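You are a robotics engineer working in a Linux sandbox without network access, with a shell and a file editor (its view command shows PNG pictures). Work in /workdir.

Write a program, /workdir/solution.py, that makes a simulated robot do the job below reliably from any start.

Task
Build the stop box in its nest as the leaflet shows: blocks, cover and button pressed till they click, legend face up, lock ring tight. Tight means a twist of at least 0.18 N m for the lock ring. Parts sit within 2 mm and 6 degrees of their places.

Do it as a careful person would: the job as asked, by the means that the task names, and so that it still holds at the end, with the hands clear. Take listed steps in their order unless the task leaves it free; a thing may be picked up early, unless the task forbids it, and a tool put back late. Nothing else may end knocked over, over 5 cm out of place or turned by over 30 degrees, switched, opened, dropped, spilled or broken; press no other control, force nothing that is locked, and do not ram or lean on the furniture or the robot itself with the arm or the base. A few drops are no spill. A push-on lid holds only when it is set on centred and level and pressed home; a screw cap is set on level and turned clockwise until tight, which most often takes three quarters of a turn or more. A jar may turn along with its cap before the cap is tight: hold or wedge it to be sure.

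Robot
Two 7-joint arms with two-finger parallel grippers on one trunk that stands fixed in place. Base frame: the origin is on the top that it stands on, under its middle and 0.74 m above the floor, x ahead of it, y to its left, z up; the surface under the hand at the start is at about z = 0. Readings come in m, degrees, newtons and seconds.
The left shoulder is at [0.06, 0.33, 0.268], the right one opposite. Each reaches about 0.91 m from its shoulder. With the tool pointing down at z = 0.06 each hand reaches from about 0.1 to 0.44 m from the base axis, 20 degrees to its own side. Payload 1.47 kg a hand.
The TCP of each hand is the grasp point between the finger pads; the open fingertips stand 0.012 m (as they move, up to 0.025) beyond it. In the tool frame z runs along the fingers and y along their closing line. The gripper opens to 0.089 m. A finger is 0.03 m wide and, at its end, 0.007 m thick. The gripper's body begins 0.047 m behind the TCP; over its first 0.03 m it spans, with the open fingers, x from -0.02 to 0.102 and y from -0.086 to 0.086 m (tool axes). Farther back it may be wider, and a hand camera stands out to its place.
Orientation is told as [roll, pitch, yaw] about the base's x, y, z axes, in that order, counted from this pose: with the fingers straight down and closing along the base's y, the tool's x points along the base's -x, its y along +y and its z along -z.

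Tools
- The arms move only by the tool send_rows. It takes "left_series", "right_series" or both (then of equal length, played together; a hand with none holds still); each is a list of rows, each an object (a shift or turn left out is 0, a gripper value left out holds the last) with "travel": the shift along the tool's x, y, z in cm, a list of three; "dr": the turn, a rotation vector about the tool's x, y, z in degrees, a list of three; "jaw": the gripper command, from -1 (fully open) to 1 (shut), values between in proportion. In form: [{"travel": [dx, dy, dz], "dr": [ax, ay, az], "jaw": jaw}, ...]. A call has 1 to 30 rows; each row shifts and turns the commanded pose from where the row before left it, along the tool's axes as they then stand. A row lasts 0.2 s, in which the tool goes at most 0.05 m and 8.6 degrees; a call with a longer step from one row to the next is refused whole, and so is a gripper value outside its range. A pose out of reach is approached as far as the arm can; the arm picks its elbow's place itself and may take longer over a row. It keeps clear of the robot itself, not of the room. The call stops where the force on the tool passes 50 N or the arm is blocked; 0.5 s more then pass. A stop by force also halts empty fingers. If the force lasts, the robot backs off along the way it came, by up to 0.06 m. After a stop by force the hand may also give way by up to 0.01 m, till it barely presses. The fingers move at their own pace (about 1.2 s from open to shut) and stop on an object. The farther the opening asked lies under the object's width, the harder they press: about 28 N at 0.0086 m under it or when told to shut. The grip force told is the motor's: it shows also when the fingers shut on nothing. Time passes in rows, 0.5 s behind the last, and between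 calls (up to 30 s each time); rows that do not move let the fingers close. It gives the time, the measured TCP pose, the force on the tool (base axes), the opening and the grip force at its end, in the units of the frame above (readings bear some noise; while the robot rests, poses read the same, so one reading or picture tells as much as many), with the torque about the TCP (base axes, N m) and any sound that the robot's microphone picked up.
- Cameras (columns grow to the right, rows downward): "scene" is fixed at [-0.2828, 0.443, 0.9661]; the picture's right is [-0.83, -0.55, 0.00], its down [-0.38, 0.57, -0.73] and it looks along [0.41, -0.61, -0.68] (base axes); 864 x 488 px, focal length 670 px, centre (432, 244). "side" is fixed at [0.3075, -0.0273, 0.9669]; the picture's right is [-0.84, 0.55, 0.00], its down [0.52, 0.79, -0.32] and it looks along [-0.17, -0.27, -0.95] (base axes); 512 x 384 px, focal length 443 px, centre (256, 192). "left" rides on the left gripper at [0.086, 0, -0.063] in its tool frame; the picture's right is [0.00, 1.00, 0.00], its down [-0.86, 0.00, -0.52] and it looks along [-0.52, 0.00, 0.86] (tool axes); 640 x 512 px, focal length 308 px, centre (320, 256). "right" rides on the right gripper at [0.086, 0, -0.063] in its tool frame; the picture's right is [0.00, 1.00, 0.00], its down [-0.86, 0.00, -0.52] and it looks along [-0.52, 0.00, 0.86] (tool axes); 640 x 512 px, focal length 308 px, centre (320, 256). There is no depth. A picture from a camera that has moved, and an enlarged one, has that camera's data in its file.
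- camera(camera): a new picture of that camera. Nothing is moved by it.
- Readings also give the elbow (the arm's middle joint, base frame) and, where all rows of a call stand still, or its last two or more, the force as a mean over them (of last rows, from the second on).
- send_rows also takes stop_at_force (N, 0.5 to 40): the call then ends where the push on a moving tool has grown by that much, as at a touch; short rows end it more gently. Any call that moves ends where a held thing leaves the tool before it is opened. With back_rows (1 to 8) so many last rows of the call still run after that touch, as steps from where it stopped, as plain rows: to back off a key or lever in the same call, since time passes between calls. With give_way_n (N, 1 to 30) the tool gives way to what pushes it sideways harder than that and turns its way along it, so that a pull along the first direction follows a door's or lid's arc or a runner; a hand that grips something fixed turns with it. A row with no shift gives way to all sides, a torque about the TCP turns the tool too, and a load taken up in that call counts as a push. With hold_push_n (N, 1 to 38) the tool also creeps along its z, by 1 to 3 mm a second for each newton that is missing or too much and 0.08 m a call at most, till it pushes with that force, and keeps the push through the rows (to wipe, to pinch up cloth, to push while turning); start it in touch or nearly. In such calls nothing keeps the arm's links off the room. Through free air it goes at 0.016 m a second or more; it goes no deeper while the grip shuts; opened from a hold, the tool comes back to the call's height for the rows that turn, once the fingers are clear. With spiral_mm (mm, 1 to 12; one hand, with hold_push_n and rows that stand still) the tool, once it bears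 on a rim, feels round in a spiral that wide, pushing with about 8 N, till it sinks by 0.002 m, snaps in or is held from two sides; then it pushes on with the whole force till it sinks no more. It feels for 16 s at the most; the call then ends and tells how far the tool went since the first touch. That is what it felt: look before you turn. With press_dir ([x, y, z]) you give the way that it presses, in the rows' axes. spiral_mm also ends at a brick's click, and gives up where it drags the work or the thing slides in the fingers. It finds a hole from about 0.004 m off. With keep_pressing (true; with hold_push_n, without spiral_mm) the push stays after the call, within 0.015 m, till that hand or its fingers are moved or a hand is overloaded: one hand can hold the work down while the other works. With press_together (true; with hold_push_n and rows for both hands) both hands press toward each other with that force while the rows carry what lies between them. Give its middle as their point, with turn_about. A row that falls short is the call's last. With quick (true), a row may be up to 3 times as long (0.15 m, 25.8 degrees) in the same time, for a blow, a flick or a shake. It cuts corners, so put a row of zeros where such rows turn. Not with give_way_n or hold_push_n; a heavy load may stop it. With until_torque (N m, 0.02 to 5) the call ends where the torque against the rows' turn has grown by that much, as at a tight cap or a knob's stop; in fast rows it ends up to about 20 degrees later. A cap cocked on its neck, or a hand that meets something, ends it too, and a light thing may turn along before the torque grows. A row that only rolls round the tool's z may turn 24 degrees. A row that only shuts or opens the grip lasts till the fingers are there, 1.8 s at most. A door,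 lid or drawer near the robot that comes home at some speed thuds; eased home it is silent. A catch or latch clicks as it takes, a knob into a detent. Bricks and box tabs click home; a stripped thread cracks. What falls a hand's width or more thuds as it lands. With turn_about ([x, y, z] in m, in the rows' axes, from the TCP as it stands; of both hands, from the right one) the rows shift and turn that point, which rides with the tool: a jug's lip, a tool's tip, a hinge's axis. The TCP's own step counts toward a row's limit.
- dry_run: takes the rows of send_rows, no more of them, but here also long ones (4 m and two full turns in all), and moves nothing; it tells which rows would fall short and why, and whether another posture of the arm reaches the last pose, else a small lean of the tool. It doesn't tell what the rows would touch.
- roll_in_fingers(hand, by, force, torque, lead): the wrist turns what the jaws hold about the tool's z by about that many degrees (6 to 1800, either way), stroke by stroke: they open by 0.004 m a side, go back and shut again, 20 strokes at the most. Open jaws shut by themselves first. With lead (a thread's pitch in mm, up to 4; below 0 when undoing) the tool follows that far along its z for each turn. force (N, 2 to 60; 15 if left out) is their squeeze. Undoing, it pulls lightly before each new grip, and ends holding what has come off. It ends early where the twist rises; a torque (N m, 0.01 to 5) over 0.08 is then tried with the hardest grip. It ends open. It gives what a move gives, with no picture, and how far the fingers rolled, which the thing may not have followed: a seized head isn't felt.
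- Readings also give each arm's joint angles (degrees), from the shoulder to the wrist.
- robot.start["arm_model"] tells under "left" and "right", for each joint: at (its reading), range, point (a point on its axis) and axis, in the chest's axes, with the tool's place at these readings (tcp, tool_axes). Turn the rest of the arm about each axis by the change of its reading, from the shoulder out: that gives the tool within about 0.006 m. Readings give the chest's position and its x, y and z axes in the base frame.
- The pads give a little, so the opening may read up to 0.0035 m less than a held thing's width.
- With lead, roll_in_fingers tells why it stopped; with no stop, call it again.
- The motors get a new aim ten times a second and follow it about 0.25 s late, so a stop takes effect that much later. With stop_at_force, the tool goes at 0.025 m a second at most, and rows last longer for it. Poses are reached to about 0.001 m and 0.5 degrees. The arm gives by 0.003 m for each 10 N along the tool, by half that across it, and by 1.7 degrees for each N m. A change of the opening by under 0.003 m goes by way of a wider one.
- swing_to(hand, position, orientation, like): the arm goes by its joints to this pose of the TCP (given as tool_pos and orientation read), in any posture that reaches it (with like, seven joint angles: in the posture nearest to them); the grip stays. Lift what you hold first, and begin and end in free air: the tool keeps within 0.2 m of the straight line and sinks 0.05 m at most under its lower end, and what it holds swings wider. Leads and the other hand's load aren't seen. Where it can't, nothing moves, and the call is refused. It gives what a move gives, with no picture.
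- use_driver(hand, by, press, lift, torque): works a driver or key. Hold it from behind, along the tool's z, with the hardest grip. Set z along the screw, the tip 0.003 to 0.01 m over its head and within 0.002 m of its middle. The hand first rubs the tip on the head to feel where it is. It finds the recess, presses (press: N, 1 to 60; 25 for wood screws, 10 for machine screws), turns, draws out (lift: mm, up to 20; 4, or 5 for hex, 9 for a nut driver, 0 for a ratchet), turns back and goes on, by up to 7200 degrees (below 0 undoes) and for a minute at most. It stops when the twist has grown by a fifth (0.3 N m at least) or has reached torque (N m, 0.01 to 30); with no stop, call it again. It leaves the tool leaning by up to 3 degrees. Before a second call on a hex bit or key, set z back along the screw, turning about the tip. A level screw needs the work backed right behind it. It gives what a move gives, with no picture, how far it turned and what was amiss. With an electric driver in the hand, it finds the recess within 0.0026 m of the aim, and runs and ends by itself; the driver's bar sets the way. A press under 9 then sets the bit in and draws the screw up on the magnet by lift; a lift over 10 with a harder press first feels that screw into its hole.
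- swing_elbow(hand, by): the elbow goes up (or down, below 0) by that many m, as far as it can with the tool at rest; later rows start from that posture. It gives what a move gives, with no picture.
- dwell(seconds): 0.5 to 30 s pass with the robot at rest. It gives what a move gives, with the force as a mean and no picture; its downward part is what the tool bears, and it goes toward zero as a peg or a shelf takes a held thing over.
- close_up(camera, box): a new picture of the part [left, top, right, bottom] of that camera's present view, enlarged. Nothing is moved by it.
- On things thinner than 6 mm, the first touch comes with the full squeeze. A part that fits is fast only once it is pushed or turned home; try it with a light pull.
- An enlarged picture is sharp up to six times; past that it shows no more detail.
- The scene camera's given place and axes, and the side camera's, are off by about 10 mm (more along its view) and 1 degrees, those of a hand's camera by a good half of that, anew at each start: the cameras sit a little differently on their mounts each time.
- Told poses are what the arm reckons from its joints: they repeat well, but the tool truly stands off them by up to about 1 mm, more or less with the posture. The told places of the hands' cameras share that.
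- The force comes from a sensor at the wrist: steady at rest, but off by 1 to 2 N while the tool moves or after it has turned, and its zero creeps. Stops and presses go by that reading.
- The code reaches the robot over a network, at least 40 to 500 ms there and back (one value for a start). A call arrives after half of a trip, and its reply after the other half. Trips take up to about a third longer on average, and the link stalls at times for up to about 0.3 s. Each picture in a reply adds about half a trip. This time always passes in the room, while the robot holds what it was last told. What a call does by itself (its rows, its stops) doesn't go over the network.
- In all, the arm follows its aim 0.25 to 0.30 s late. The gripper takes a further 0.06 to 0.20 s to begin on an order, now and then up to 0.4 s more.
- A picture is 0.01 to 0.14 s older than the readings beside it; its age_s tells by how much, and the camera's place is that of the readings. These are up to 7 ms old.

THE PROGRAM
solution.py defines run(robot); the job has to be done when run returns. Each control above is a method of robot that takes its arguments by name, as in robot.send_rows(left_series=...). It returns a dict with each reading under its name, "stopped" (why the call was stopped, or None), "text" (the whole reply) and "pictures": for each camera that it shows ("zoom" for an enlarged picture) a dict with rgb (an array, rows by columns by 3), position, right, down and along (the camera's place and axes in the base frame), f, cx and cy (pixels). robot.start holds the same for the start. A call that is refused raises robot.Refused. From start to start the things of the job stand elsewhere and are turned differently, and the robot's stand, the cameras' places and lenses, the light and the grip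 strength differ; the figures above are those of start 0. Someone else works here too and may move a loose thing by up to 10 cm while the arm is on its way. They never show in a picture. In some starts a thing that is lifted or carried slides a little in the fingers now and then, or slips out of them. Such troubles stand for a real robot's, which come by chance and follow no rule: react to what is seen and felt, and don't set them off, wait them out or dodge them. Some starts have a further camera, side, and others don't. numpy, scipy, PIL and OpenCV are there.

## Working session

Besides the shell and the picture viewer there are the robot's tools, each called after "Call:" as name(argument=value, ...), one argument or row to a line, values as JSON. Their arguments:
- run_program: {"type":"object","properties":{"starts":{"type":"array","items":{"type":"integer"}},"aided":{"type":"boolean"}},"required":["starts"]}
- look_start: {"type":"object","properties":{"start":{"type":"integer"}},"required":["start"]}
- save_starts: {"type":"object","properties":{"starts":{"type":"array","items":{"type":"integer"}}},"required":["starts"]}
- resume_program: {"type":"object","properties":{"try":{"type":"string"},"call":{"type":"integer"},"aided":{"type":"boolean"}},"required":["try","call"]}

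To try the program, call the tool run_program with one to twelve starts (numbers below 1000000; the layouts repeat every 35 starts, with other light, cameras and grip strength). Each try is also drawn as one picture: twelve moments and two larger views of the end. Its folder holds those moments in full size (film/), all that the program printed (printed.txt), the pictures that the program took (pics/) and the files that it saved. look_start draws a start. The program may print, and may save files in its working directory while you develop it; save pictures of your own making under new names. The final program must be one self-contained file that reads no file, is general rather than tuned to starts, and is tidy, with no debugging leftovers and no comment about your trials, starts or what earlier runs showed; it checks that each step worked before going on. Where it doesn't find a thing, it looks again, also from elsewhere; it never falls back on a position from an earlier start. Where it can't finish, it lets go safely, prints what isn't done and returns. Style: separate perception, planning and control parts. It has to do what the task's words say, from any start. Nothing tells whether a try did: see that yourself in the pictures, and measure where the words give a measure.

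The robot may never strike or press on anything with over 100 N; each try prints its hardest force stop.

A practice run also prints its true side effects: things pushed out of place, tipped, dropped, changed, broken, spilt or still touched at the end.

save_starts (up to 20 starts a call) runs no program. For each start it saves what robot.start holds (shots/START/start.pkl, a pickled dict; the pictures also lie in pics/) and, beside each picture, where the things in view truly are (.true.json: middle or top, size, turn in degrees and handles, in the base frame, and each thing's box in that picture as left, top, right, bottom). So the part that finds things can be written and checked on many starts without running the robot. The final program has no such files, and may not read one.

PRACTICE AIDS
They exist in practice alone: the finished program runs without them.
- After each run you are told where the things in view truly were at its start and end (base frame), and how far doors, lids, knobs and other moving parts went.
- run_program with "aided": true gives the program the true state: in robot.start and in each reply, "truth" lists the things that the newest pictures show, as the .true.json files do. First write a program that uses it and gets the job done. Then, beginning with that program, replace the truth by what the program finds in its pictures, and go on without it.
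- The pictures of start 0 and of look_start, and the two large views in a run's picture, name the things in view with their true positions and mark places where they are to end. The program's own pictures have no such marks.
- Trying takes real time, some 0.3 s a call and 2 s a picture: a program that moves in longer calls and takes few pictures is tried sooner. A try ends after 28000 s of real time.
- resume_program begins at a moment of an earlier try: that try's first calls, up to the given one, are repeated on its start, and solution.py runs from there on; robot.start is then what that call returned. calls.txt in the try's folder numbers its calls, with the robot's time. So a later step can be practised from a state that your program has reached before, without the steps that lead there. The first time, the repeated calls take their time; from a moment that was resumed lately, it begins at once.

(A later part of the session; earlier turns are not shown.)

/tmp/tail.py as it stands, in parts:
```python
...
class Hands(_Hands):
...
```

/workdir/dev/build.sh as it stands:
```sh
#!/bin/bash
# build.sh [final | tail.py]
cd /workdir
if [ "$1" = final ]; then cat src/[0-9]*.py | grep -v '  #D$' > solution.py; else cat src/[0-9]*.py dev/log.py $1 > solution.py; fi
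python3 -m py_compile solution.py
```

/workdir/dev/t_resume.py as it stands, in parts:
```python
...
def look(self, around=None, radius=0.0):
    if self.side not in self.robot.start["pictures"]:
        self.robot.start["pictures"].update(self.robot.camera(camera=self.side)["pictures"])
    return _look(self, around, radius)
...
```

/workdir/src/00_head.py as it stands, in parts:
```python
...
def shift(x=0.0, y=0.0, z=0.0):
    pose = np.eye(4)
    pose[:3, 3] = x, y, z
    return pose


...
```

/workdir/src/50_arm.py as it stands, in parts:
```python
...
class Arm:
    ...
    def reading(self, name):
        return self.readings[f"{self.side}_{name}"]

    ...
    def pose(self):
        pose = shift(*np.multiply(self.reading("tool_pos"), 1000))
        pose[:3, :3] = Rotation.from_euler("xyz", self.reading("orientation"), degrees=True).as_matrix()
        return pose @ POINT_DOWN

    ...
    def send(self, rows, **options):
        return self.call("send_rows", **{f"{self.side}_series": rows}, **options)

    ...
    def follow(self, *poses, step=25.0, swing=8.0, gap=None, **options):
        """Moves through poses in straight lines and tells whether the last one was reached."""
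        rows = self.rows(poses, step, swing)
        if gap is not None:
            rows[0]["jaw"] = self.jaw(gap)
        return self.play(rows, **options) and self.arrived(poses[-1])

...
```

```bash
cd /workdir; grep -n "" runs/061_start225/calls.txt | awk '$2>570 && $2<584'; ls runs/061_start225/pics | tail -8
```

```text
430:430 571.7 s send_rows
431:431 573.1 s send_rows
432:432 574.6 s send_rows
433:433 574.9 s close_up
434:434 577.0 s send_rows
435:435 579.2 s send_rows
436:436 581.6 s send_rows
437:437 582.8 s send_rows
456_zoom.json
456_zoom.png
470_zoom.json
470_zoom.png
471_zoom.json
471_zoom.png
477_zoom.json
477_zoom.png
```

```bash
cd /workdir/dev; cat > t_button.py <<'EOF'


def run(robot):
    hands = Hands(robot); arm = hands.arm; top = arm.aim
    def say(what):
        print(what, np.round(arm.pose[:3, 3], 1), arm.reading("contact_force"), arm.reading("torque"), arm.sounds)
        if arm.sounds: raise SystemExit
    def truth():
        arm.look(); print([(t["centre"], t["tilt"], t["yaw"], t["foot_top_z"]) for t in arm.readings["truth"] if "button" in t["name"] or "cover" in t["name"]])
    truth()
    try: trial(arm, top, say, truth)
    except SystemExit: pass
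    arm.follow(shift(z=20) @ top); truth()
EOF
(cat t_button.py; cat <<'EOF'
def trial(arm, top, say, truth):
    arm.follow(shift(z=-4.5) @ top, step=1); say("near")
    for force in (1, 2, 3, 5, 8, 12, 20):
        arm.send([{}] * 10, hold_push_n=force); say("hold %d" % force); truth()
        arm.aim = arm.pose; arm.follow(shift(z=-3) @ top); say("up")
EOF
) > /tmp/tail.py; ./build.sh /tmp/tail.py
```

```text
(no output)
```

Call:
resume_program(
  try="061_start225",
  call=435,
  aided=true,
)

```text
start 225: the program ran to its end; ended at 587 s after 7 calls; force stops 0; side effects: none; picture: runs/062_start225/film.png
truly, at the start (base frame, m): cable gland middle [0.309, -0.196, 0.01], turned 89.0 degrees; legend plate middle [0.308, 0.19, 0.018], turned -90.0 degrees; stop box cover middle [0.291, -0.301, 0.031], turned 26.0 degrees; lock ring middle [0.393, -0.151, 0.005], turned -153.0 degrees; mushroom button middle [0.225, 0.033, 0.014], turned -46.0 degrees; red contact block middle [0.204, 0.138, 0.022], turned 72.0 degrees; green contact block middle [0.373, -0.057, 0.022], turned -167.0 degrees; red contact block middle [0.277, 0.271, 0.022], turned -37.0 degrees; leaflet middle [0.567, -0.142, 0.133], turned -92.0 degrees; safety goggles middle [0.468, -0.63, 0.257], turned -80.0 degrees; stop box base middle [0.283, -0.115, 0.021], turned -90.0 degrees
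truly, at the end (base frame, m): cable gland middle [0.283, -0.16, 0.025], turned -91.0 degrees; legend plate middle [0.283, -0.115, 0.064], turned -91.0 degrees; stop box cover middle [0.283, -0.115, 0.06], turned -1.0 degrees; lock ring middle [0.283, -0.115, 0.07], turned 149.0 degrees; mushroom button middle [0.283, -0.115, 0.093], turned -59.0 degrees; red contact block middle [0.283, -0.131, 0.032], turned -91.0 degrees; green contact block middle [0.283, -0.115, 0.032], turned -90.0 degrees; red contact block middle [0.283, -0.099, 0.032], turned 89.0 degrees; stop box base middle [0.283, -0.115, 0.021], turned -91.0 degrees; leaflet middle [0.567, -0.142, 0.133], turned -92.0 degrees; joint cover middle [0.273, 0.475, 0.083], turned -90.0 degrees; leaflet middle [0.572, 0.545, 0.133], turned -90.0 degrees; worn brake disc middle [0.233, 0.34, 0.008], turned -80.0 degrees
truly, parts that move: top tool cabinet drawer slides from 0 (shut) to 375 (open) mm: 0 at the start, 0 to 0 on the way, 0 at the end
[([0.283, -0.115, 0.06], 0, -1.0, [0.029, 0.09]), ([0.283, -0.115, 0.093], 0, -59.0, [0.079, 0.107]), ([0.273, 0.475, 0.083], 0, -90.0, [0.044, 0.122])]
near [ 283.1 -113.8  132.7] [0.1, -0.2, 0.0] [0.03, 0.02, 0.0] []
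hold 1 [ 282.5 -114.3  131.5] [-0.2, -0.4, 0.5] [0.04, -0.01, 0.0] []
[([0.283, -0.115, 0.06], 0, -1.0, [0.029, 0.09]), ([0.283, -0.115, 0.093], 0, -59.0, [0.079, 0.107]), ([0.273, 0.475, 0.083], 0, -90.0, [0.044, 0.122])]
up [ 283.3 -113.5  134.4] [-0.1, -0.3, -0.1] [0.05, -0.01, 0.0] ['snap']
[([0.283, -0.115, 0.06], 0, -1.0, [0.029, 0.09]), ([0.283, -0.115, 0.093], 0, -59.0, [0.079, 0.107]), ([0.273, 0.475, 0.083], 0, -90.0, [0.044, 0.122])]
```

```bash
cd /workdir; ls; wc -l src/*.py; cat src/70_job.py
```

```text
__pycache__
dev
pics
runs
shots
solution.py
src
start0
tmp
   125 src/00_head.py
   151 src/10_shapes.py
   224 src/20_view.py
   137 src/25_kinds.py
    99 src/30_find.py
    53 src/35_room.py
   162 src/36_measure.py
   214 src/37_locate.py
    70 src/40_chain.py
   326 src/45_plan.py
   153 src/50_arm.py
   342 src/60_hands.py
   311 src/70_job.py
  2367 total
# ======================================================================================
# Control: the steps of the leaflet
# ======================================================================================

def round_about(radius, count):
    """Offsets to try one after another: the middle, then a ring round it."""
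    angles = np.linspace(-np.pi, np.pi, count, endpoint=False)
    return [(0, 0), *zip(radius * np.cos(angles), radius * np.sin(angles))]


@dataclass
class Seat:
    """Where a part goes, in the frame of the box, and how it is brought there."""
    kind: Kind
    pose: np.ndarray
    side: float  # toward which the hand's camera is to stand; None if the part may not be turned for that
    clear: float  # the height over the seat from which the part is aimed
    short_by: float  # a part that stops higher than this over the seat has caught on an edge
    opening: float  # the gap of the fingers as they let go
    lowest: float = -2  # the height over the seat down to which the hand feels for it
    seems_farther: float = 0  # how much farther from the camera than it is the held part looks, by its rounded edges
    follow_up: object = None  # what is done to the part once the fingers have let go


class Assembly:
    """Fits the parts one by one."""
    POCKETS = -16.2, 0, 16.2
    PITCH = 1.5  # of the ring's thread
    TIGHT = 0.25  # N m

    def __init__(self, hands, nest):
        self.hands, self.arm = hands, hands.arms["right"]
        self.nest = nest
        self.outward = self.arm.chain.bearing(nest) - heading(nest)
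        self.landmarks = [Thing(KINDS["rim"], nest), Thing(KINDS["slot"], nest)]
        self.clicks_due = 0
        self.presses = []

    def steps(self):
        """What fits each of the parts, in their order."""
        return [partial(self.fit_block, pocket=pocket) for pocket in self.POCKETS] + [
            self.fit_gland, self.fit_cover, self.fit_legend, self.fit_ring, self.fit_button]

    def place(self, seat):
        """Brings a part onto its seat, wherever it lies or falls on the way; returns it as it sits."""
        planner, seated = self.hands.planner, Thing(seat.kind, self.nest @ seat.pose)
        planner.tried.clear()
        for _ in range(24):
            try:
                if self.try_placing(seat, seated):
                    planner.fixed.append(seated)
                    return seated
            except Mishap as mishap:
                print(f"Trying again: {mishap}.")
                note("MISHAP", mishap)  #D
        raise Unfinished(f"the {seat.kind.name} could not be fitted")

    def try_placing(self, seat, seated):
        """Tells whether the part has got onto its seat; it may first have to be set down and taken anew."""
        hands = self.hands
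        if hands.load:
            hands.put_aside()
        self.press_till_clicked()
        thing = hands.find(seated)
        if is_at(thing, seated.pose, seat.short_by):
            hands.planner.loose.remove(thing)
            if not seat.follow_up:
                return True
        elif hands.pick_up(thing, seated.pose if seat.side is None else None):
            self.set_in(seat)
        else:
            return False
        if seat.follow_up:
            seat.follow_up()
        if not self.sees(seated):
            hands.astray.append(seated)
            raise Mishap(f"the {seat.kind.name} is not seen on its seat")
        return True

    def set_in(self, seat):
        """Puts the carried part on its seat and lets go."""
        hands, load, pose = self.hands, self.hands.load, seat.pose
        if seat.side is not None:
            pose = min(seat.kind.alike(pose), key=lambda pose: abs(wrap(heading(load.tool_for(pose)) - seat.side)))
        if not hands.travel(shift(z=seat.clear + 15) @ load.tool_for(self.nest @ pose)):
            raise Mishap("the hand did not get over the box")
        if not any(self.insert(seat, pose, round_about(*ring)) for ring in ((0.75, 2), (0.9, 4), (1.4, 6), (2, 6))):
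            raise Mishap(f"the {seat.kind.name} did not go in")
        hands.release(seat.opening)
        hands.rise(min(seat.clear + 10, 50))

    def sees(self, thing):
        view = self.arm.look(thing.middle, 50)
        log_truth(self.hands, thing.kind, thing.pose)  #D
        return sits_there(view, thing, self.hands.planner.fixed)

    def aim_at(self, seat, pose):
        """Holds the part over a pose in the box, and finds from two pictures where the tool has to go."""
        hands, arm, load = self.hands, self.arm, self.hands.load
        hands.move(shift(z=seat.clear) @ load.tool_for(self.nest @ pose), step=5, stop_at_force=4)
        below = arm.look(moved(self.nest, (0, 0, 40)), 56)
        view = arm.look(moved(arm.pose @ load.held, load.kind.solid.middle), max(load.kind.solid.radius + 8, 36))
        held = measure_in_hand(view, load.kind, load.held)
        if held is None:
            load.upright = False
        else:
            load.held = held
        if held is None or load.askew:
            raise Mishap(f"the {load.kind.name} does not sit in the fingers as it should")
        parts = [thing for thing in hands.planner.fixed if thing.kind.grips] + [Thing(load.kind, below.tool @ held)]
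        box = measure_box(below, self.nest, self.landmarks, parts)
        log_aim(hands, view, held, box)  #D
        return load.tool_for(box @ pose) @ shift(x=-seat.seems_farther)

    def insert(self, seat, pose, offsets):
        """Lowers the part; where it catches on an edge, it is tried a little beside. Tells whether it went in."""
        hands, arm, tool = self.hands, self.arm, self.aim_at(seat, pose)
        clicks, weight = self.clicks(), arm.weigh()
        for offset in offsets:
            goal = shift(z=seat.lowest) @ tool @ shift(*offset)
            hands.move(at_height(goal, arm.aim[2, 3]))
            hands.move(goal, step=2, stop_at_force=3)
            note("insert", np.array(offset), "short by %.1f" % (arm.pose[2, 3] - tool[2, 3]))  #D
            if arm.pose[2, 3] < tool[2, 3] + seat.short_by:
                return True
            arm.weigh()
            if self.clicks() > clicks:
                return True
            hands.rise(3)
            if hands.lifts_box(weight):
                hands.move(goal, step=1, stop_at_force=8)
                note("ENGAGED", "short by %.1f" % (arm.pose[2, 3] - tool[2, 3]))  #D
                return True
            if self.clicks() < clicks:
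                break
        hands.move(shift(z=seat.clear) @ tool, step=15)
        if self.clicks() < clicks:
            raise Mishap("an earlier part has sprung out")
        return False

    def clicks(self):
        """How many parts have been heard to click home and have stayed there."""
        return self.arm.sounds.count("snap") - self.arm.sounds.count("pop")

    def all_clicked(self):
        return self.clicks() >= self.clicks_due

    def click_home(self, tips, gap):
        """Presses on the last part till it has clicked, and on earlier ones if one of them has sprung out."""
        self.clicks_due += 1
        self.presses.append((tips, gap))
        self.press_till_clicked()

    def press_till_clicked(self):
        for forces in ((2, 3, 3, 4, 4, 6, 8), (4, 8, 12, 16, 22)):
            for tips, gap in reversed(self.presses):
                if not self.all_clicked():
                    self.press(tips, gap, forces, self.all_clicked)
        if not self.all_clicked():
            raise Unfinished("a part does not click home")

    def press(self, tips, gap, forces, done, proud=6):
        """Presses with the fingertips on a part that stands at most so proud, ever harder till it is done.

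        Returns how far below the given place the fingertips got.
        """
        hands, arm, touch = self.hands, self.arm, self.nest @ tips @ shift(z=-fingertip(gap) - 1)
        above = shift(z=proud) @ touch
        if distance(arm.aim, above) > 70 or angle_between(arm.aim, above) > 15:
            if not hands.travel(shift(z=20) @ above, gap):
                raise Unfinished("the hand did not get over the box")
        arm.set_gap(gap)
        arm.follow(at_height(above, arm.aim[2, 3]), above, step=10)
        for force in forces:
            arm.follow(shift(z=-12) @ touch, step=1, stop_at_force=force)
            note("press", force, "at %.1f" % (arm.pose[2, 3] - touch[2, 3]))  #D
            if done():
                break
        depth = touch[2, 3] - arm.pose[2, 3]
        hands.rise(24 + proud)
        return depth

    def fit_block(self, kind, pocket):
        self.landmarks.append(self.place(Seat(kind, shift(pocket, 0, 10), side=0, clear=48, short_by=3.5, opening=44)))
        self.click_home(hand_at(pocket + 7, 0, 51, 0), 14)

    def fit_gland(self, kind):
        self.place(Seat(kind, shift(32.5, 0, 14.5), side=None, clear=52, short_by=17.5, opening=34, lowest=13,
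                        seems_farther=0.4, follow_up=self.push_gland))

    def push_gland(self):
        """Pushes the gland down its slot with the shut fingers."""
        def is_down():
            return self.arm.pose[2, 3] - fingertip(0) < 37.8

        side = 180 * round(heading(inverse(self.nest) @ self.arm.aim) / 180)
        self.press(hand_at(41.5, 0, 35.2, side), 0, (5, 10, 16), is_down, proud=20)

    def fit_cover(self, kind):
        cover = self.place(Seat(kind, shift(z=29), side=self.outward, clear=45, short_by=3.5, opening=84,
                                seems_farther=0.7))
        self.landmarks, self.presses = [cover], []
        self.click_home(hand_at(0, 0, 62, self.outward + wrap(45 - self.outward, 90)), 62)

    def fit_legend(self, kind):
        self.place(Seat(kind, shift(z=62), side=None, clear=34, short_by=6, opening=70, seems_farther=0.25))

    def fit_ring(self, kind):
        ring = self.place(Seat(kind, shift(z=74), side=self.outward, clear=24, short_by=1.5, opening=44, lowest=-4,
                               follow_up=partial(self.try_thread, kind)))
        self.square_legend()
        self.screw_ring()
        ring.pose = at_height(ring.pose, 65)
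        if not self.sees(ring):
            raise Unfinished("the lock ring is not down on the legend")
        self.press_till_clicked()

    def try_thread(self, kind):
        """Presses lightly on the ring. Its thread catches one way up only, so one that sinks is turned over."""
        if self.press(hand_at(0, 0, 84, self.outward), 25, [2], done=lambda: True) > 5:
            self.hands.take_for_flipped(Thing(kind, self.nest @ shift(z=65), exact=True))
            raise Mishap("the thread of the ring did not catch")

    def over_box(self, height, wrist, gap):
        """Brings the hand over the middle of the box, with the wrist joint at about that angle."""
        tool = hand_at(*self.nest[:2, 3], height, self.arm.chain.bearing(self.nest) - wrist)
        if not self.hands.travel(tool, gap):
            raise Unfinished("the hand did not get over the box")

    def reach_round(self, width, tips, wrist):
        """Brings the open fingers round a part on the cover, with their tips at that height once they grip it."""
        self.over_box(tips + fingertip(width) + 25, wrist, width + 11)
        if not self.arm.follow(shift(z=-25) @ self.arm.aim, step=5, stop_at_force=5):
            raise Unfinished("the fingers did not get round a part on the cover")

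    def square_legend(self):
        """Turns the legend back if it is askew; it is loose until the ring is tight."""
        arm, things = self.arm, self.hands.planner.fixed
        legend = next(thing for thing in things if thing.kind.lettered)
        for wrist in (0, 50, -50, 100):
            self.over_box(145, wrist, 69)
            askew = lettering_turn(arm.look(legend.middle, 42), legend, things)
            if askew is not None:
                if abs(askew) < 3:
                    return
                self.reach_round(58, 63, -askew / 2)
                arm.set_gap(54)
                arm.roll(askew, abs(askew) / np.ceil(abs(askew) / 8))
                arm.set_gap(69)

    def screw_ring(self):
        """Runs the ring down its thread in light strokes, and tightens it once it resists."""
        arm, turned, resistance = self.arm, 0, 0.09
        self.reach_round(33, 77, -108)
        while turned < 3600:
            start = arm.aim
            arm.set_gap(29)
            free = arm.roll(216, 24, sink=0.1, until_torque=resistance)
            turned += (heading(start) - heading(arm.aim) + 20) % 360 - 20
            height = max(77 - turned * self.PITCH / 360, 68.5)
            arm.set_gap(44)
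            if free and turned < 2600:
                arm.roll(-216, 24)
                arm.follow(at_height(start, height + fingertip(33)))
                continue
            self.reach_round(33, height, 0)
            if self.tighten():
                self.hands.rise(50)
                return
            turned, resistance = turned + 60, min(resistance + 0.04, 0.2)
            self.reach_round(33, height, -108)
        raise Unfinished("the lock ring did not get tight")

    def tighten(self):
        """Turns the ring slowly with the hardest grip; tells whether the twist rose enough."""
        arm = self.arm
        slack = arm.twist
        arm.set_gap(0)
        arm.roll(45, 1.5, until_torque=0.18)
        for _ in range(14):
            if arm.twist - slack > self.TIGHT:
                break
            arm.roll(1.5, 1.5)
        twist = arm.twist
        arm.set_gap(44)
        note("tighten", slack, twist, arm.twist)  #D
        return twist - (slack + arm.twist) / 2 > 0.21

    def fit_button(self, kind):
        button = self.place(Seat(kind, shift(z=79), side=self.outward, clear=25, short_by=6, opening=52, lowest=3,
                                 seems_farther=0.8))
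        self.click_home(hand_at(0, 0, 107, self.outward), 0)
        self.arm.set_gap(FULL_GAP)
        if not self.sees(button):
            raise Unfinished("the button is not down on its seat")


def run(robot):
    hands = Hands(robot)
    left_to_do = ["red block", "green block", "red block", "gland", "cover", "legend", "ring", "button"]
    try:
        hands.start()
        assembly = Assembly(hands, hands.survey([KINDS[name] for name in left_to_do]))
        for fit in assembly.steps():
            note("STEP", left_to_do[0])  #D
            fit(KINDS[left_to_do[0]])
            del left_to_do[0]
    except (Unfinished, robot.Refused) as trouble:
        print(f"Stopped: {trouble}. Not done: {', '.join(left_to_do)}.")
    finally:
        hands.withdraw()
```

```bash
cd /workdir; cat dev/t_button.py; cat dev/build.sh; cat dev/log.py; cat dev/rs.sh; cat dev/t_resume.py
```

```text
def run(robot):
    hands = Hands(robot); arm = hands.arm; top = arm.aim
    def say(what):
        print(what, np.round(arm.pose[:3, 3], 1), arm.reading("contact_force"), arm.reading("torque"), arm.sounds)
        if arm.sounds: raise SystemExit
    def truth():
        arm.look(); print([(t["centre"], t["tilt"], t["yaw"], t["foot_top_z"]) for t in arm.readings["truth"] if "button" in t["name"] or "cover" in t["name"]])
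    truth()
    try: trial(arm, top, say, truth)
    except SystemExit: pass
    arm.follow(shift(z=20) @ top); truth()
#!/bin/bash
# build.sh [final | tail.py]
cd /workdir
if [ "$1" = final ]; then cat src/[0-9]*.py | grep -v '  #D$' > solution.py; else cat src/[0-9]*.py dev/log.py $1 > solution.py; fi
python3 -m py_compile solution.py


import pickle, time, traceback
np.set_printoptions(precision=2, suppress=True, linewidth=200)
LOG = open("log.txt", "w"); VIEWS = []; T0 = time.time()
def vec(T): return np.r_[T[:3, 3], heading(T)]
def note(*words): print(*words, file=LOG, flush=True)
def log_call(arm, control, arguments, reply):
    if control in ("camera", "close_up"): return
    extra = [l[:110] for l in reply["text"].split("\n") if l.startswith(("heard", "stopped"))]
    rows = arguments.get(arm.side + "_series", [])
    note("   ", reply["t"], arm.side[0], control[:5], len(rows), vec(arm.pose), "F", np.array(arm.reading("contact_force")), "tz", arm.twist,
         "gap %.1f" % arm.gap, arm.reading("grip_force"), "J", np.round(arm.reading("joint angles")).astype(int)[[1, 2, 3, 6]], *extra)
def log_view(arm, picture, tool):
    note("view", len(VIEWS))
    VIEWS.append(dict(f=picture["f"], cx=picture["cx"], cy=picture["cy"], tool=tool, gap=arm.gap, side=arm.side, mount=arm.camera.mount,
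                      tint=(arm.camera.table_tint, arm.camera.contrast), truth=arm.readings.get("truth")))
    pickle.dump(VIEWS, open("views.pkl", "wb"))
def log_things(hands):
    for t in hands.planner.loose: note("thing", t.kind.name, vec(t.pose), round(getattr(t, "score", 0), 2))
def log_truth(hands, kind, pose):
    key = {"red block": "red contact", "green block": "green contact", "cover": "box cover", "ring": "lock ring"}.get(kind.name, kind.name)
    c = moved(pose, kind.solid.middle); VIEWS[-1].setdefault("items", []).append((kind.name, pose)); pickle.dump(VIEWS, open("views.pkl", "wb"))
    ts = [t for t in hands.arm.readings.get("truth") or [] if key in t["name"]]
    if ts:
        t = min(ts, key=lambda t: np.linalg.norm(np.multiply(t["centre"], 1000) - c))
        note("truth", kind.name, "err", c - np.multiply(t["centre"], 1000), "yaw %.1f" % wrap(heading(pose) - t["yaw"], kind.period or 360), "tilt", t["tilt"], "lean %.1f" % lean(pose), t["foot_top_z"])
_run = run
def run(robot):
    try: _run(robot)
    except Exception: note(traceback.format_exc()); raise
    finally: note("real time %.0f" % (time.time() - T0))
def log_aim(hands, view, held, box):
    kind = hands.load.kind; log_truth(hands, kind, view.tool @ held)
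    truth = hands.arm.readings.get("truth") or []
    key = {"red block": "red contact", "green block": "green contact", "cover": "box cover", "ring": "lock ring"}.get(kind.name, kind.name)
    c = moved(view.tool @ held, kind.solid.middle); R = view.tool[:3, :3].T
    ts = [np.multiply(t["centre"], 1000) for t in truth if key in t["name"]]
    bs = [np.multiply(t["centre"], 1000) for t in truth if "box base" in t["name"]]
    if ts and bs:
        e = c - min(ts, key=lambda t: np.linalg.norm(t - c)); b = box[:3, 3] - bs[0]
        note("AIMERR", kind.name, "part", R @ e, "box", (R @ b)[:2], "rel", (R @ (b - e))[:2])
#!/bin/bash
# rs.sh DONE x y STEPS
cd /workdir/dev; (echo "DONE=$1; LOST=($2,$3); STEPS=$4; BUMP=(${5:-$2},${6:-$3})"; cat t_resume.py) > /tmp/tail.py; ./build.sh /tmp/tail.py


def run(robot):
    try: _resumed(robot)
    except Exception: note(traceback.format_exc()); raise

def _resumed(robot):
    hands = Hands(robot); hands.start()
    order = ["red block", "green block", "red block", "gland", "cover", "legend", "ring", "button"]
    seats = [shift(-16.2, 0, 10), shift(0, 0, 10), shift(16.2, 0, 10), shift(32.5, 0, 14.5), shift(z=29), shift(z=62), shift(z=65)]
    nest = hands.survey([KINDS[n] for n in order[DONE + 1:]])
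    a = Assembly(hands, nest)
    for n, p in list(zip(order, seats))[:DONE]:
        t = Thing(KINDS[n], nest @ p); hands.planner.fixed.append(t)
        if "block" in n: a.landmarks.append(t)
        if n == "cover": a.landmarks = [t]
    room = hands.planner.room
    room.cloud = room.cloud[(np.linalg.norm(room.cloud[:, :2] - BUMP, axis=1) > 75) | (room.cloud[:, 2] > 130)]
    near = (np.linalg.norm(room.cells - BUMP, axis=2) < 75) & (room.heights < 130); room.heights[near] = 0
    hands.astray.append(Thing(KINDS[order[DONE]], shift(*LOST, 0)))
    for n, fit in list(zip(order, a.steps()))[DONE:DONE + STEPS]:
        note("STEP", n); fit(KINDS[n])
    hands.withdraw()
_look = Arm.look
def look(self, around=None, radius=0.0):
    if self.side not in self.robot.start["pictures"]:
        self.robot.start["pictures"].update(self.robot.camera(camera=self.side)["pictures"])
    return _look(self, around, radius)
Arm.look = look
```

```bash
cd /workdir; cat src/00_head.py src/50_arm.py src/60_hands.py
```

```text
"""Builds the emergency stop box in its nest.

Lengths are in mm and angles in degrees; only the class Arm speaks the robot's units.
A pose is a 4 x 4 matrix, in the base frame unless its name says otherwise.
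"""
import heapq
import re
from collections import Counter
from dataclasses import dataclass
from functools import cached_property, partial
from itertools import combinations, islice, product
from operator import itemgetter

import cv2
import numpy as np
from scipy import ndimage
from scipy.optimize import linear_sum_assignment
from scipy.spatial import ConvexHull, cKDTree
from scipy.spatial.transform import Rotation

SCORE = itemgetter(0)  # of a pair that begins with its score


# ======================================================================================
# Geometry
# ======================================================================================

def shift(x=0.0, y=0.0, z=0.0):
    pose = np.eye(4)
    pose[:3, 3] = x, y, z
    return pose


def turn(x=0.0, y=0.0, z=0.0):
    """The turn given by a rotation vector."""
    pose = np.eye(4)
    pose[:3, :3] = cv2.Rodrigues(np.radians([x, y, z]))[0]
    return pose


def motion(vector):
    """A shift followed by a turn, from six numbers."""
    return shift(*vector[:3]) @ turn(*vector[3:6])


def inverse(pose):
    back = np.eye(4)
    back[:3, :3] = pose[:3, :3].T
    back[:3, 3] = -pose[:3, :3].T @ pose[:3, 3]
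    return back


def moved(pose, points):
    return np.asarray(points, float) @ pose[:3, :3].T + pose[:3, 3]


def turn_between(first, second):
    """The rotation vector from one pose to another, in the axes of the first."""
    return Rotation.from_matrix(first[:3, :3].T @ second[:3, :3]).as_rotvec(degrees=True)


def angle_between(first, second):
    return np.linalg.norm(turn_between(first, second))


def distance(first, second):
    return np.linalg.norm(first[:3, 3] - second[:3, 3])


def apart(first, second):
    """The distance of two points as seen from above."""
    return np.hypot(first[0] - second[0], first[1] - second[1])


def blend(first, second, share):
    between = first @ turn(*turn_between(first, second) * share)
    between[:3, 3] += (second[:3, 3] - first[:3, 3]) * share
    return between


def heading(pose):
    return np.degrees(np.arctan2(pose[1, 0], pose[0, 0]))


def lean(pose):
    """How far a pose's z axis is from straight up."""
    return np.degrees(np.arccos(np.clip(pose[2, 2], -1, 1)))


def wrap(angle, period=360):
    return (angle + period / 2) % period - period / 2


def box(xs, ys, zs, chamfer=0.0):
    """The corners of a box, given by its two limits along each axis."""
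    corners = np.array([(x, y, z) for x in xs for y in ys for z in zs], float)
    if not chamfer:
        return corners
    inward = np.sign(corners.mean(0) - corners) * chamfer
    return np.vstack([corners + inward * (1 - axis) for axis in np.eye(3)])


def lathe(*profile, sides=48):
    """The corners of a body round the z axis, from (radius, height) pairs."""
    angles = np.linspace(0, 2 * np.pi, sides, endpoint=False)
    return np.array([(r * np.cos(a), r * np.sin(a), z) for r, z in profile for a in angles])


def at_height(pose, height):
    return shift(z=height - pose[2, 3]) @ pose


def stood(pose):
    """The nearest pose that stands upright on the table."""
    return shift(*pose[:2, 3]) @ turn(z=heading(pose))


POINT_DOWN = turn(y=180)


def hand_at(x, y, z, side, tilt=0.0):
    """The tool pointing down with its camera toward side; a tilt leans the wrist the camera's way."""
    return shift(x, y, z) @ turn(z=side) @ turn(y=tilt) @ turn(z=180) @ POINT_DOWN


# ======================================================================================
# Control: one arm with its gripper and camera
# ======================================================================================

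class Arm:
    """Speaks to the robot for one arm, and keeps track of the pose that it was last told."""

    def __init__(self, robot, side, readings):
        self.robot, self.side, self.readings = robot, side, readings
        chest = shift(*np.multiply(robot.start["chest position"], 1000))
        chest[:3, :3] = np.transpose(robot.start["chest axes"])
        self.chain = Chain(robot.start["arm_model"][side], chest)
        self.camera = Camera()
        self.aim = self.pose
        self.sounds = []

    def reading(self, name):
        return self.readings[f"{self.side}_{name}"]

    @property
    def pose(self):
        pose = shift(*np.multiply(self.reading("tool_pos"), 1000))
        pose[:3, :3] = Rotation.from_euler("xyz", self.reading("orientation"), degrees=True).as_matrix()
        return pose @ POINT_DOWN

    @property
    def gap(self):
        return self.reading("finger_gap") * 1000

    @property
    def joints(self):
        return np.array(self.reading("joint angles"))

    @property
    def twist(self):
        """The torque that resists a clockwise turn, seen from above."""
        return self.reading("torque")[2]

    def call(self, control, **arguments):
        reply = getattr(self.robot, control)(**arguments)
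        self.readings.update(reply)
        for heard in re.findall(r"^heard: (.*)", reply["text"], re.MULTILINE):
            self.sounds += heard.split(", ")
        log_call(self, control, arguments, reply)  #D
        return reply

    def send(self, rows, **options):
        return self.call("send_rows", **{f"{self.side}_series": rows}, **options)

    def rows(self, poses, step, swing):
        """Rows that lead from the aim through these poses, each within a step and a swing."""
        rows, here = [], self.aim
        for goal in poses:
            start = here
            count = int(np.ceil(max(distance(here, goal) / step, angle_between(here, goal) / swing, 1e-6)))
            for i in range(count):
                there = blend(start, goal, (i + 1) / count)
                travel, rotation = moved(inverse(here), there[:3, 3]).round(1), turn_between(here, there).round(1)
                rows.append({"travel": (travel / 10).tolist(), "dr": rotation.tolist()})
                here = here @ shift(*travel) @ turn(*rotation)
        return rows

    def follow(self, *poses, step=25.0, swing=8.0, gap=None, **options):
        """Moves through poses in straight lines and tells whether the last one was reached."""
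        rows = self.rows(poses, step, swing)
        if gap is not None:
            rows[0]["jaw"] = self.jaw(gap)
        return self.play(rows, **options) and self.arrived(poses[-1])

    def play(self, rows, **options):
        """Sends any number of rows and tells whether they ran to their end."""
        for first in range(0, len(rows), 30):
            if self.send(rows[first:first + 30], **options)["stopped"]:
                self.aim = self.pose
                return False
        for row in rows:
            self.aim = self.aim @ shift(*np.multiply(row["travel"], 10)) @ turn(*row["dr"])
        return True

    def roll(self, angle, swing, sink=0.0, **options):
        """Turns about the tool's axis, clockwise from above, by a swing to a row; tells whether it got there."""
        row = {"travel": [0, 0, sink / 10], "dr": [0, 0, float(np.copysign(swing, angle))]}
        return self.play([row] * round(abs(angle) / swing), **options)

    def swing(self, pose, halvings=2):
        """Goes to a pose by the joints, in halves if the tool would sag too far; tells whether it got there."""
        joints = self.chain.posture(pose)
        if joints is None:
            return False
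        angles = Rotation.from_matrix((pose @ POINT_DOWN)[:3, :3]).as_euler("xyz", degrees=True)
        try:
            self.call("swing_to", hand=self.side, position=(pose[:3, 3] / 1000).tolist(),
                      orientation=angles.tolist(), like=joints.tolist())
        except self.robot.Refused:
            note("refused", halvings, vec(pose), joints)  #D
            middle = self.chain.forward((joints + self.joints) / 2)[0]
            middle[2, 3] = max(middle[2, 3], min(pose[2, 3], self.aim[2, 3]))
            return halvings > 0 and self.swing(middle, halvings - 1) and self.swing(pose, halvings - 1)
        self.aim = pose
        return self.arrived(pose)

    def arrived(self, pose):
        there = distance(self.pose, pose) < 2.5 and angle_between(self.pose, pose) < 2
        if not there:
            self.aim = self.pose
        return there

    def dry_run(self, *poses):
        return self.robot.dry_run(**{f"{self.side}_series": self.rows(poses, 1000, 170)})["text"]

    def can_follow(self, *poses):
        """Whether the tool gets through poses in straight lines."""
        return "fall short" not in self.dry_run(*poses)

    def can_reach(self, pose):
        """Whether the tool gets to a pose in any posture."""
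        return "no clear posture" not in self.dry_run(pose)

    @staticmethod
    def jaw(gap):
        return float(np.clip(1 - 2 * gap / FULL_GAP, -1, 1))

    def set_gap(self, gap):
        self.send([{"jaw": self.jaw(gap)}])

    def weigh(self):
        """The downward force on the tool at rest."""
        self.call("dwell", seconds=1)
        return -self.reading("contact_force")[2]

    def look(self, around=None, radius=0.0):
        """A picture from the hand's camera: its whole view, or enlarged round a point."""
        if around is None:
            picture = self.call("camera", camera=self.side)["pictures"][self.side]
        else:
            picture = self.call("close_up", camera=self.side, box=self.frame(around, radius))["pictures"]["zoom"]
        left, _, right = np.linalg.svd(np.column_stack([picture[axis] for axis in ("right", "down", "along")]))
        tool = self.pose
        tool[:3, :3] = left @ right @ CAMERA_MOUNT[:3, :3].T
        log_view(self, picture, tool)  #D
        return View(picture, tool, self.gap, self.camera)

    def frame(self, point, radius):
        """The box of the camera's view that holds a ball."""
        told = self.robot.start["pictures"][self.side]
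        size = np.array(told["rgb"].shape[1::-1])
        x, y, depth = moved(inverse(self.pose @ self.camera.mount), point)
        depth = max(depth, 30.0)
        half = np.minimum(size / size[1] * told["f"] * radius / depth, size / 2)
        middle = np.clip((told["cx"] + told["f"] * x / depth, told["cy"] + told["f"] * y / depth), half, size - half)
        return [int(round(limit)) for limit in (*(middle - half), *(middle + half))]


# ======================================================================================
# Control: finding, taking and carrying parts
# ======================================================================================

class Unfinished(Exception):
    """The job cannot go on."""


class Mishap(Exception):
    """A step went wrong in a way that allows another try."""


class Hands:
    """Both arms, what is known of the table, and the part that is being carried."""

    def __init__(self, robot):
        readings = dict(robot.start)
        self.arms = {side: Arm(robot, side, readings) for side in ("right", "left")}
        self.planner = Planner({side: arm.chain for side, arm in self.arms.items()})
        self.arm, self.load = self.arms["right"], None
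        self.astray = []  # parts that have to be sought, each where it was last seen

    def start(self):
        for arm in self.arms.values():
            arm.follow(at_height(arm.aim, max(380, arm.aim[2, 3])), step=40)
        self.arm = self.arms["left"]
        self.use("right")

    def use(self, side):
        """Parks the arm at work if the other one is to take over."""
        parking = PARKING[self.arm.side]
        if self.arm.side != side and distance(self.arm.aim, parking) > 5 and not self.travel(parking):
            raise Unfinished(f"the {self.arm.side} arm did not get out of the way")
        self.arm = self.arms[side]

    def move(self, *poses, **options):
        there = self.arm.follow(*poses, **options)
        self.check_load()
        return there

    def rise(self, by):
        self.move(shift(z=by) @ self.arm.aim, step=15)

    def travel(self, goal, gap=None):
        """Goes to a pose by a low route, or else by a higher one; tells whether it got there."""
        if not self.arm.can_reach(goal):
            note("NO REACH", vec(goal))  #D
            return False
        return any(self.swing_over(goal, gap, heights) for heights in (ROUTE_HEIGHTS, ROUTE_HEIGHTS[2:]))

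    def swing_over(self, goal, gap, heights):
        """Rises, swings over and comes down to a pose; tells whether it got there."""
        arm = self.arm
        route = self.planner.route(arm.side, arm.aim, arm.joints, goal, max(arm.gap, gap or 0), self.load, heights)
        if route is None:
            note("NO ROUTE", vec(arm.aim), vec(goal))  #D
            return False
        if distance(arm.aim, route[0]) > 3 and not self.move(route[0]) and distance(arm.pose, route[0]) > 25:
            return False
        if gap is not None and abs(arm.gap - gap) > 2:
            arm.set_gap(gap)
        for pose in route[1:]:
            there = arm.swing(pose)
            self.check_load()
            if not there:
                return False
        return distance(route[-1], goal) < 0.1 or arm.can_follow(goal) and self.move(goal)

    def check_load(self):
        """Notices a part that has slipped out of the fingers."""
        arm, load = self.arm, self.load
        if load and arm.gap < load.width - 4:
            arm.set_gap(0)
            if arm.gap < 2:
                self.astray.append(self.release(load.width + 4))
                note("SLIPPED", load.kind.name)  #D
                raise Mishap(f"the {load.kind.name} slipped out of the fingers")
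            load.width, load.upright = arm.gap, False

    def release(self, gap):
        """Opens the fingers and returns the part as they held it."""
        thing = Thing(self.load.kind, self.arm.pose @ self.load.held)
        self.arm.set_gap(gap)
        self.load = None
        return thing

    def views_from(self, stations, around=None, radius=0.0):
        self.use("right")
        return [self.arm.look(around, radius) for station in stations if self.travel(station, FULL_GAP)]

    def survey(self, kinds):
        """Finds the nest and the parts and maps the room; returns the pose of the nest."""
        camera, planner = self.arm.camera, self.planner
        views = self.views_from(STATIONS) or [self.arm.look()]
        camera.learn_colours(views)
        nest = self.find_nest(views)
        if nest is None:
            views += self.views_from(MORE_STATIONS)
            nest = self.find_nest(views)
        if nest is None:
            raise Unfinished("the nest was not found")
        planner.fixed = [Thing(KINDS["nest"], nest)]
        planner.loose = find_things(views, kinds, planner.fixed)
        if len(planner.loose) < len(kinds):
            views += self.views_from(MORE_STATIONS)
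            planner.loose = find_things(views, kinds, planner.fixed)
        missing = Counter(kinds) - Counter(thing.kind for thing in planner.loose)
        self.astray = [Thing(kind, nest) for kind in missing.elements()]
        for thing in planner.loose:
            if thing.pose[2, 3] > 10:
                thing.pose = thing.pose @ turn(z=heading(nest))
                planner.fixed.append(Thing(KINDS["stand"], at_height(thing.pose, 0)))
        planner.room = Room(views, planner.fixed + planner.loose)
        log_things(self)  #D
        return nest

    def find_nest(self, views):
        """Looks closely at what seems to be the nest, which also tells how the camera sits on the hand."""
        arm = self.arm
        self.planner.room = Room(views, [])
        for _, nest in sorted(candidates(views, KINDS["nest"]), key=SCORE, reverse=True):
            arm.camera.mount, pose, near = CAMERA_MOUNT, nest.pose, []
            side = arm.chain.bearing(pose) + wrap(heading(pose) - arm.chain.bearing(pose), 90)
            for height, radius, sides in ((200, 85, (side - 90, side + 90)), (62, 70, (side + 90, side - 90))):
                stations = [hand_at(*pose[:2, 3], height, side) for side in sides]
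                near += self.views_from(stations, moved(pose, (0, 0, 15)), radius)
                pose, share = calibrate(arm.camera, pose, near, views)
                note("calibrate", share, vec(pose), arm.camera.debug)  #D
                if share < 0.5 or len(near) < 2:
                    break
                self.planner.room = Room(views, [Thing(nest.kind, pose)])
            else:
                arm.camera.calibrated = True
                return pose
        return None

    def find(self, seated):
        """The next loose part of the kind that is to be seated; one that has gone astray comes first."""
        for lost in [thing for thing in self.astray if thing.kind is seated.kind]:
            self.planner.loose.insert(0, self.search(lost, seated))
            self.astray.remove(lost)
            log_things(self)  #D
        return next(thing for thing in self.planner.loose if thing.kind is seated.kind)

    def lose(self, thing):
        self.planner.loose.remove(thing)
        self.astray.append(thing)

    def search(self, lost, seated):
        """Finds a part again. It may lie any way up, and may have dropped onto its seat."""
        planner, kind, finds = self.planner, lost.kind, []
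        known = planner.fixed + planner.loose
        last_seen = seated.middle if apart(lost.middle, seated.middle) < 40 else np.r_[lost.middle[:2], 15]

        def look_at(point):
            note("LEAD", kind.name, point)  #D
            close = self.views_from(planner.viewpoints(point, 90, 3), point, kind.solid.radius + 40)
            guesses = [lost.pose, *(perches(seated.pose) if apart(point, seated.middle) < 40 else ())]
            return locate(close, kind, point, known, guesses)

        for lead in self.leads(kind, last_seen, known):
            score, thing = look_at(lead)
            if 0.9 < score < 1.6 and apart(thing.middle, lead) > 20:
                score, thing = look_at(thing.middle)
            finds.append((score, thing))
            if score > 1.25 or score > 1.1 and is_at(thing, seated.pose):
                break
        score, thing = max(finds, key=SCORE)
        if score < 1.1:
            raise Unfinished(f"the {kind.name} was not found")
        planner.room.forget(thing)
        log_truth(self, kind, thing.pose)  #D
        return thing

    def leads(self, kind, last_seen, known):
        """Points worth a close look: where a part was last seen, then what more and more stations show."""
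        room, views, tried = self.planner.room, [], [last_seen]
        yield last_seen
        stations = sorted(STATIONS + MORE_STATIONS, key=lambda station: apart(station[:3, 3], last_seen))
        for station in self.planner.viewpoints(last_seen, 200, 2) + stations:
            views += self.views_from([station])
            for _, point in sorted(strays(views, kind, known), reverse=True,
                                   key=lambda stray: stray[0] / (100 + apart(stray[1], last_seen))):
                free = room.height_at(point) == 0 or station is stations[-1] and not room.buries(point)
                on_table = point[2] < 45 and free
                on_box = self.planner.from_box(point) < 70
                if (on_table or on_box) and in_work_area(point) and all(apart(point, other) > 20 for other in tried):
                    tried.append(point)
                    yield point

    def inspect(self, thing):
        """Measures a part from above, and tells whether it lies about where it was."""
        arm = self.arm
        if thing.exact:
            return True
        view = arm.look(thing.middle, thing.kind.solid.radius + 22)
        if arm.camera.calibrated:
            pose = measure_on_table(view, thing)
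        else:
            arm.camera.learn_colours([arm.look()])
            score, pose = settle([view], thing.kind, thing.pose)
            pose = thing.pose if score > LEAST_MATCH and distance(pose, thing.pose) < 15 else None
        if pose is not None:
            thing.pose = pose
            log_truth(self, thing.kind, pose)  #D
        return pose is not None

    def reaches(self, grasp):
        """Whether its arm can come down to a grasp once the other arm is out of the way."""
        self.use(grasp.side)
        way = [grasp.tool, grasp.hover]
        if distance(self.arm.aim, grasp.hover) > 15:
            way.append(at_height(grasp.hover, ROUTE_HEIGHTS[0]))
        return all(map(self.arm.can_reach, way))

    def approach(self, thing, goal):
        """Brings a hand over a part and returns the grasp that suits it as seen from there."""
        grasp = None
        for _ in range(16):
            earlier = grasp
            grasp = next(filter(self.reaches, islice(self.planner.grasps(thing, goal, earlier), 160)), None)
            if grasp is None:
                if earlier is None:
                    break
                continue
            if earlier and grasp.resembles(earlier):
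                return grasp
            note("GRASP", thing.kind.name, grasp.side, vec(thing.pose), "lean %.0f" % lean(thing.pose), "tool", vec(grasp.tool), "tilt %.0f" % (180 - lean(grasp.tool)), grasp.width, grasp.opening, grasp.final, "cost %.0f" % grasp.cost)  #D
            if not (self.travel(grasp.hover, grasp.opening) and self.arm.can_follow(grasp.above(10), grasp.tool)):
                self.planner.tried.append(grasp)
                grasp = None
            elif not self.inspect(thing):
                self.lose(thing)
                raise Mishap(f"the {thing.kind.name} is no longer where it was")
        raise Unfinished(f"the {thing.kind.name} is out of reach")

    def reach_round(self, thing, grasp):
        """Lowers the open fingers round a part; round a thin one on the table, they feel for the table."""
        arm = self.arm
        if thing.kind.thin and lowest_of_hand(grasp.tool, grasp.width) < 1:
            arm.follow(grasp.hover, gap=grasp.width + 6)
            if arm.follow(grasp.above(5), step=5, stop_at_force=5):
                arm.follow(grasp.above(-4), step=1, stop_at_force=2)
        else:
            arm.follow(grasp.hover, gap=grasp.opening)
            arm.follow(grasp.above(10), grasp.tool, step=5, stop_at_force=5)
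        return distance(arm.pose, grasp.tool) < 2.5

    def lifts_box(self, weight):
        """Whether the box hangs on the hand, which would otherwise bear that weight; twice felt, 2 mm apart."""
        arm, planner = self.arm, self.planner
        limit = weight + 0.3 + 0.45 * sum(thing.kind.weight for thing in planner.fixed)
        if planner.from_box(arm.pose[:3, 3]) > 70 or arm.weigh() < limit:
            return False
        note("HEAVY", -arm.reading("contact_force")[2] - weight, limit - weight)  #D
        self.rise(2)
        return arm.weigh() > limit

    def comes_free(self, lifted, weight):
        """Lifts a gripped part a little, and sets it back if something holds it."""
        start = self.arm.aim
        if self.arm.follow(lifted, step=2.5, stop_at_force=6) and not self.lifts_box(weight):
            return True
        note("NOT FREE")  #D
        self.arm.follow(start, step=2.5, stop_at_force=6)
        return False

    def draw_clear(self, thing):
        """Slides a part that lies flat in the box away from the walls, so that the fingers fit beside it."""
        touch, way = self.planner.drag(thing)
        note("DRAG", way, vec(touch.tool))  #D
        if np.hypot(*way) > 3.5 and sum(map(touch.resembles, self.planner.tried)) < 3:
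            self.planner.tried.append(touch)
            self.use(touch.side)
            if self.travel(touch.hover, 0):
                self.arm.follow(touch.above(6), step=5, stop_at_force=3)
                self.arm.follow(touch.above(-3), step=1, stop_at_force=2)
                self.arm.follow(shift(*way) @ self.arm.aim, step=1, hold_push_n=3)
                self.rise(HOVER)
                self.lose(thing)
                raise Mishap(f"the {thing.kind.name} had to be drawn away from the wall of the box")

    def pick_up(self, thing, goal=None):
        """Takes a part and lifts it; tells whether it is held in such a way that it can be fitted."""
        if self.planner.in_box(thing, below=36):
            self.draw_clear(thing)
        grasp = self.approach(thing, goal)
        arm, in_box = self.arm, self.planner.in_box(thing, below=60)
        weight = arm.weigh() + thing.kind.weight
        if self.reach_round(thing, grasp) or in_box:  # there the backs of the fingers may stop on the rim
            short = max(arm.aim[2, 3] - grasp.tool[2, 3], 0)
            arm.set_gap(grasp.width - 10)
            load = Load(thing, grasp, arm.pose, arm.gap)
            if abs(arm.gap - grasp.width) < 3.2 and self.comes_free(grasp.above(short + 5), weight):
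                self.planner.loose.remove(thing)
                self.load = load
                if not grasp.final:
                    self.planner.tried.append(grasp)
                self.move(grasp.above(short + 10), grasp.hover, step=15)
                return grasp.final
            arm.set_gap(arm.gap + 4 if in_box else grasp.opening)
        arm.follow(grasp.hover, step=15)
        self.planner.tried.append(grasp)
        self.lose(thing)
        raise Mishap(f"the fingers did not get hold of the {thing.kind.name}")

    def put_aside(self):
        """Sets the carried part down on the open table, or else where it was taken from."""
        arm, load = self.arm, self.load
        for tool in self.planner.places(arm.side, load, arm.aim):
            if self.travel(shift(z=45) @ tool) and arm.can_follow(tool):
                if self.move(shift(z=8) @ tool, step=5, stop_at_force=4):
                    self.move(shift(z=-8) @ tool, step=2, stop_at_force=3)
                thing = self.release(load.grasp.opening)
                note("PUT ASIDE", vec(thing.pose), "lean %.0f" % lean(thing.pose), load.upright)  #D
                if load.upright and lean(thing.pose) < 4 and abs(thing.pose[2, 3]) < 4:
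                    self.planner.loose.insert(0, Thing(load.kind, stood(thing.pose)))
                else:
                    self.astray.append(thing)
                self.rise(HOVER)
                return
        raise Unfinished(f"there is no place to set the {load.kind.name} down")

    def take_for_flipped(self, thing):
        """Moves a part to the open table. It looks the same either way up, and counts as upside down from now on."""
        self.planner.loose.insert(0, thing)
        self.pick_up(thing)
        self.put_aside()
        for other in self.planner.loose + self.astray:
            if other.kind is thing.kind:
                other.pose, other.exact = other.pose @ thing.kind.flip, True

    def withdraw(self):
        """Leaves the hands empty and clear of everything."""
        try:
            if self.load:
                self.put_aside()
        except (Unfinished, Mishap) as trouble:
            print(f"While letting go: {trouble}.")
        self.arm.follow(at_height(self.arm.aim, max(260, self.arm.aim[2, 3])))
```

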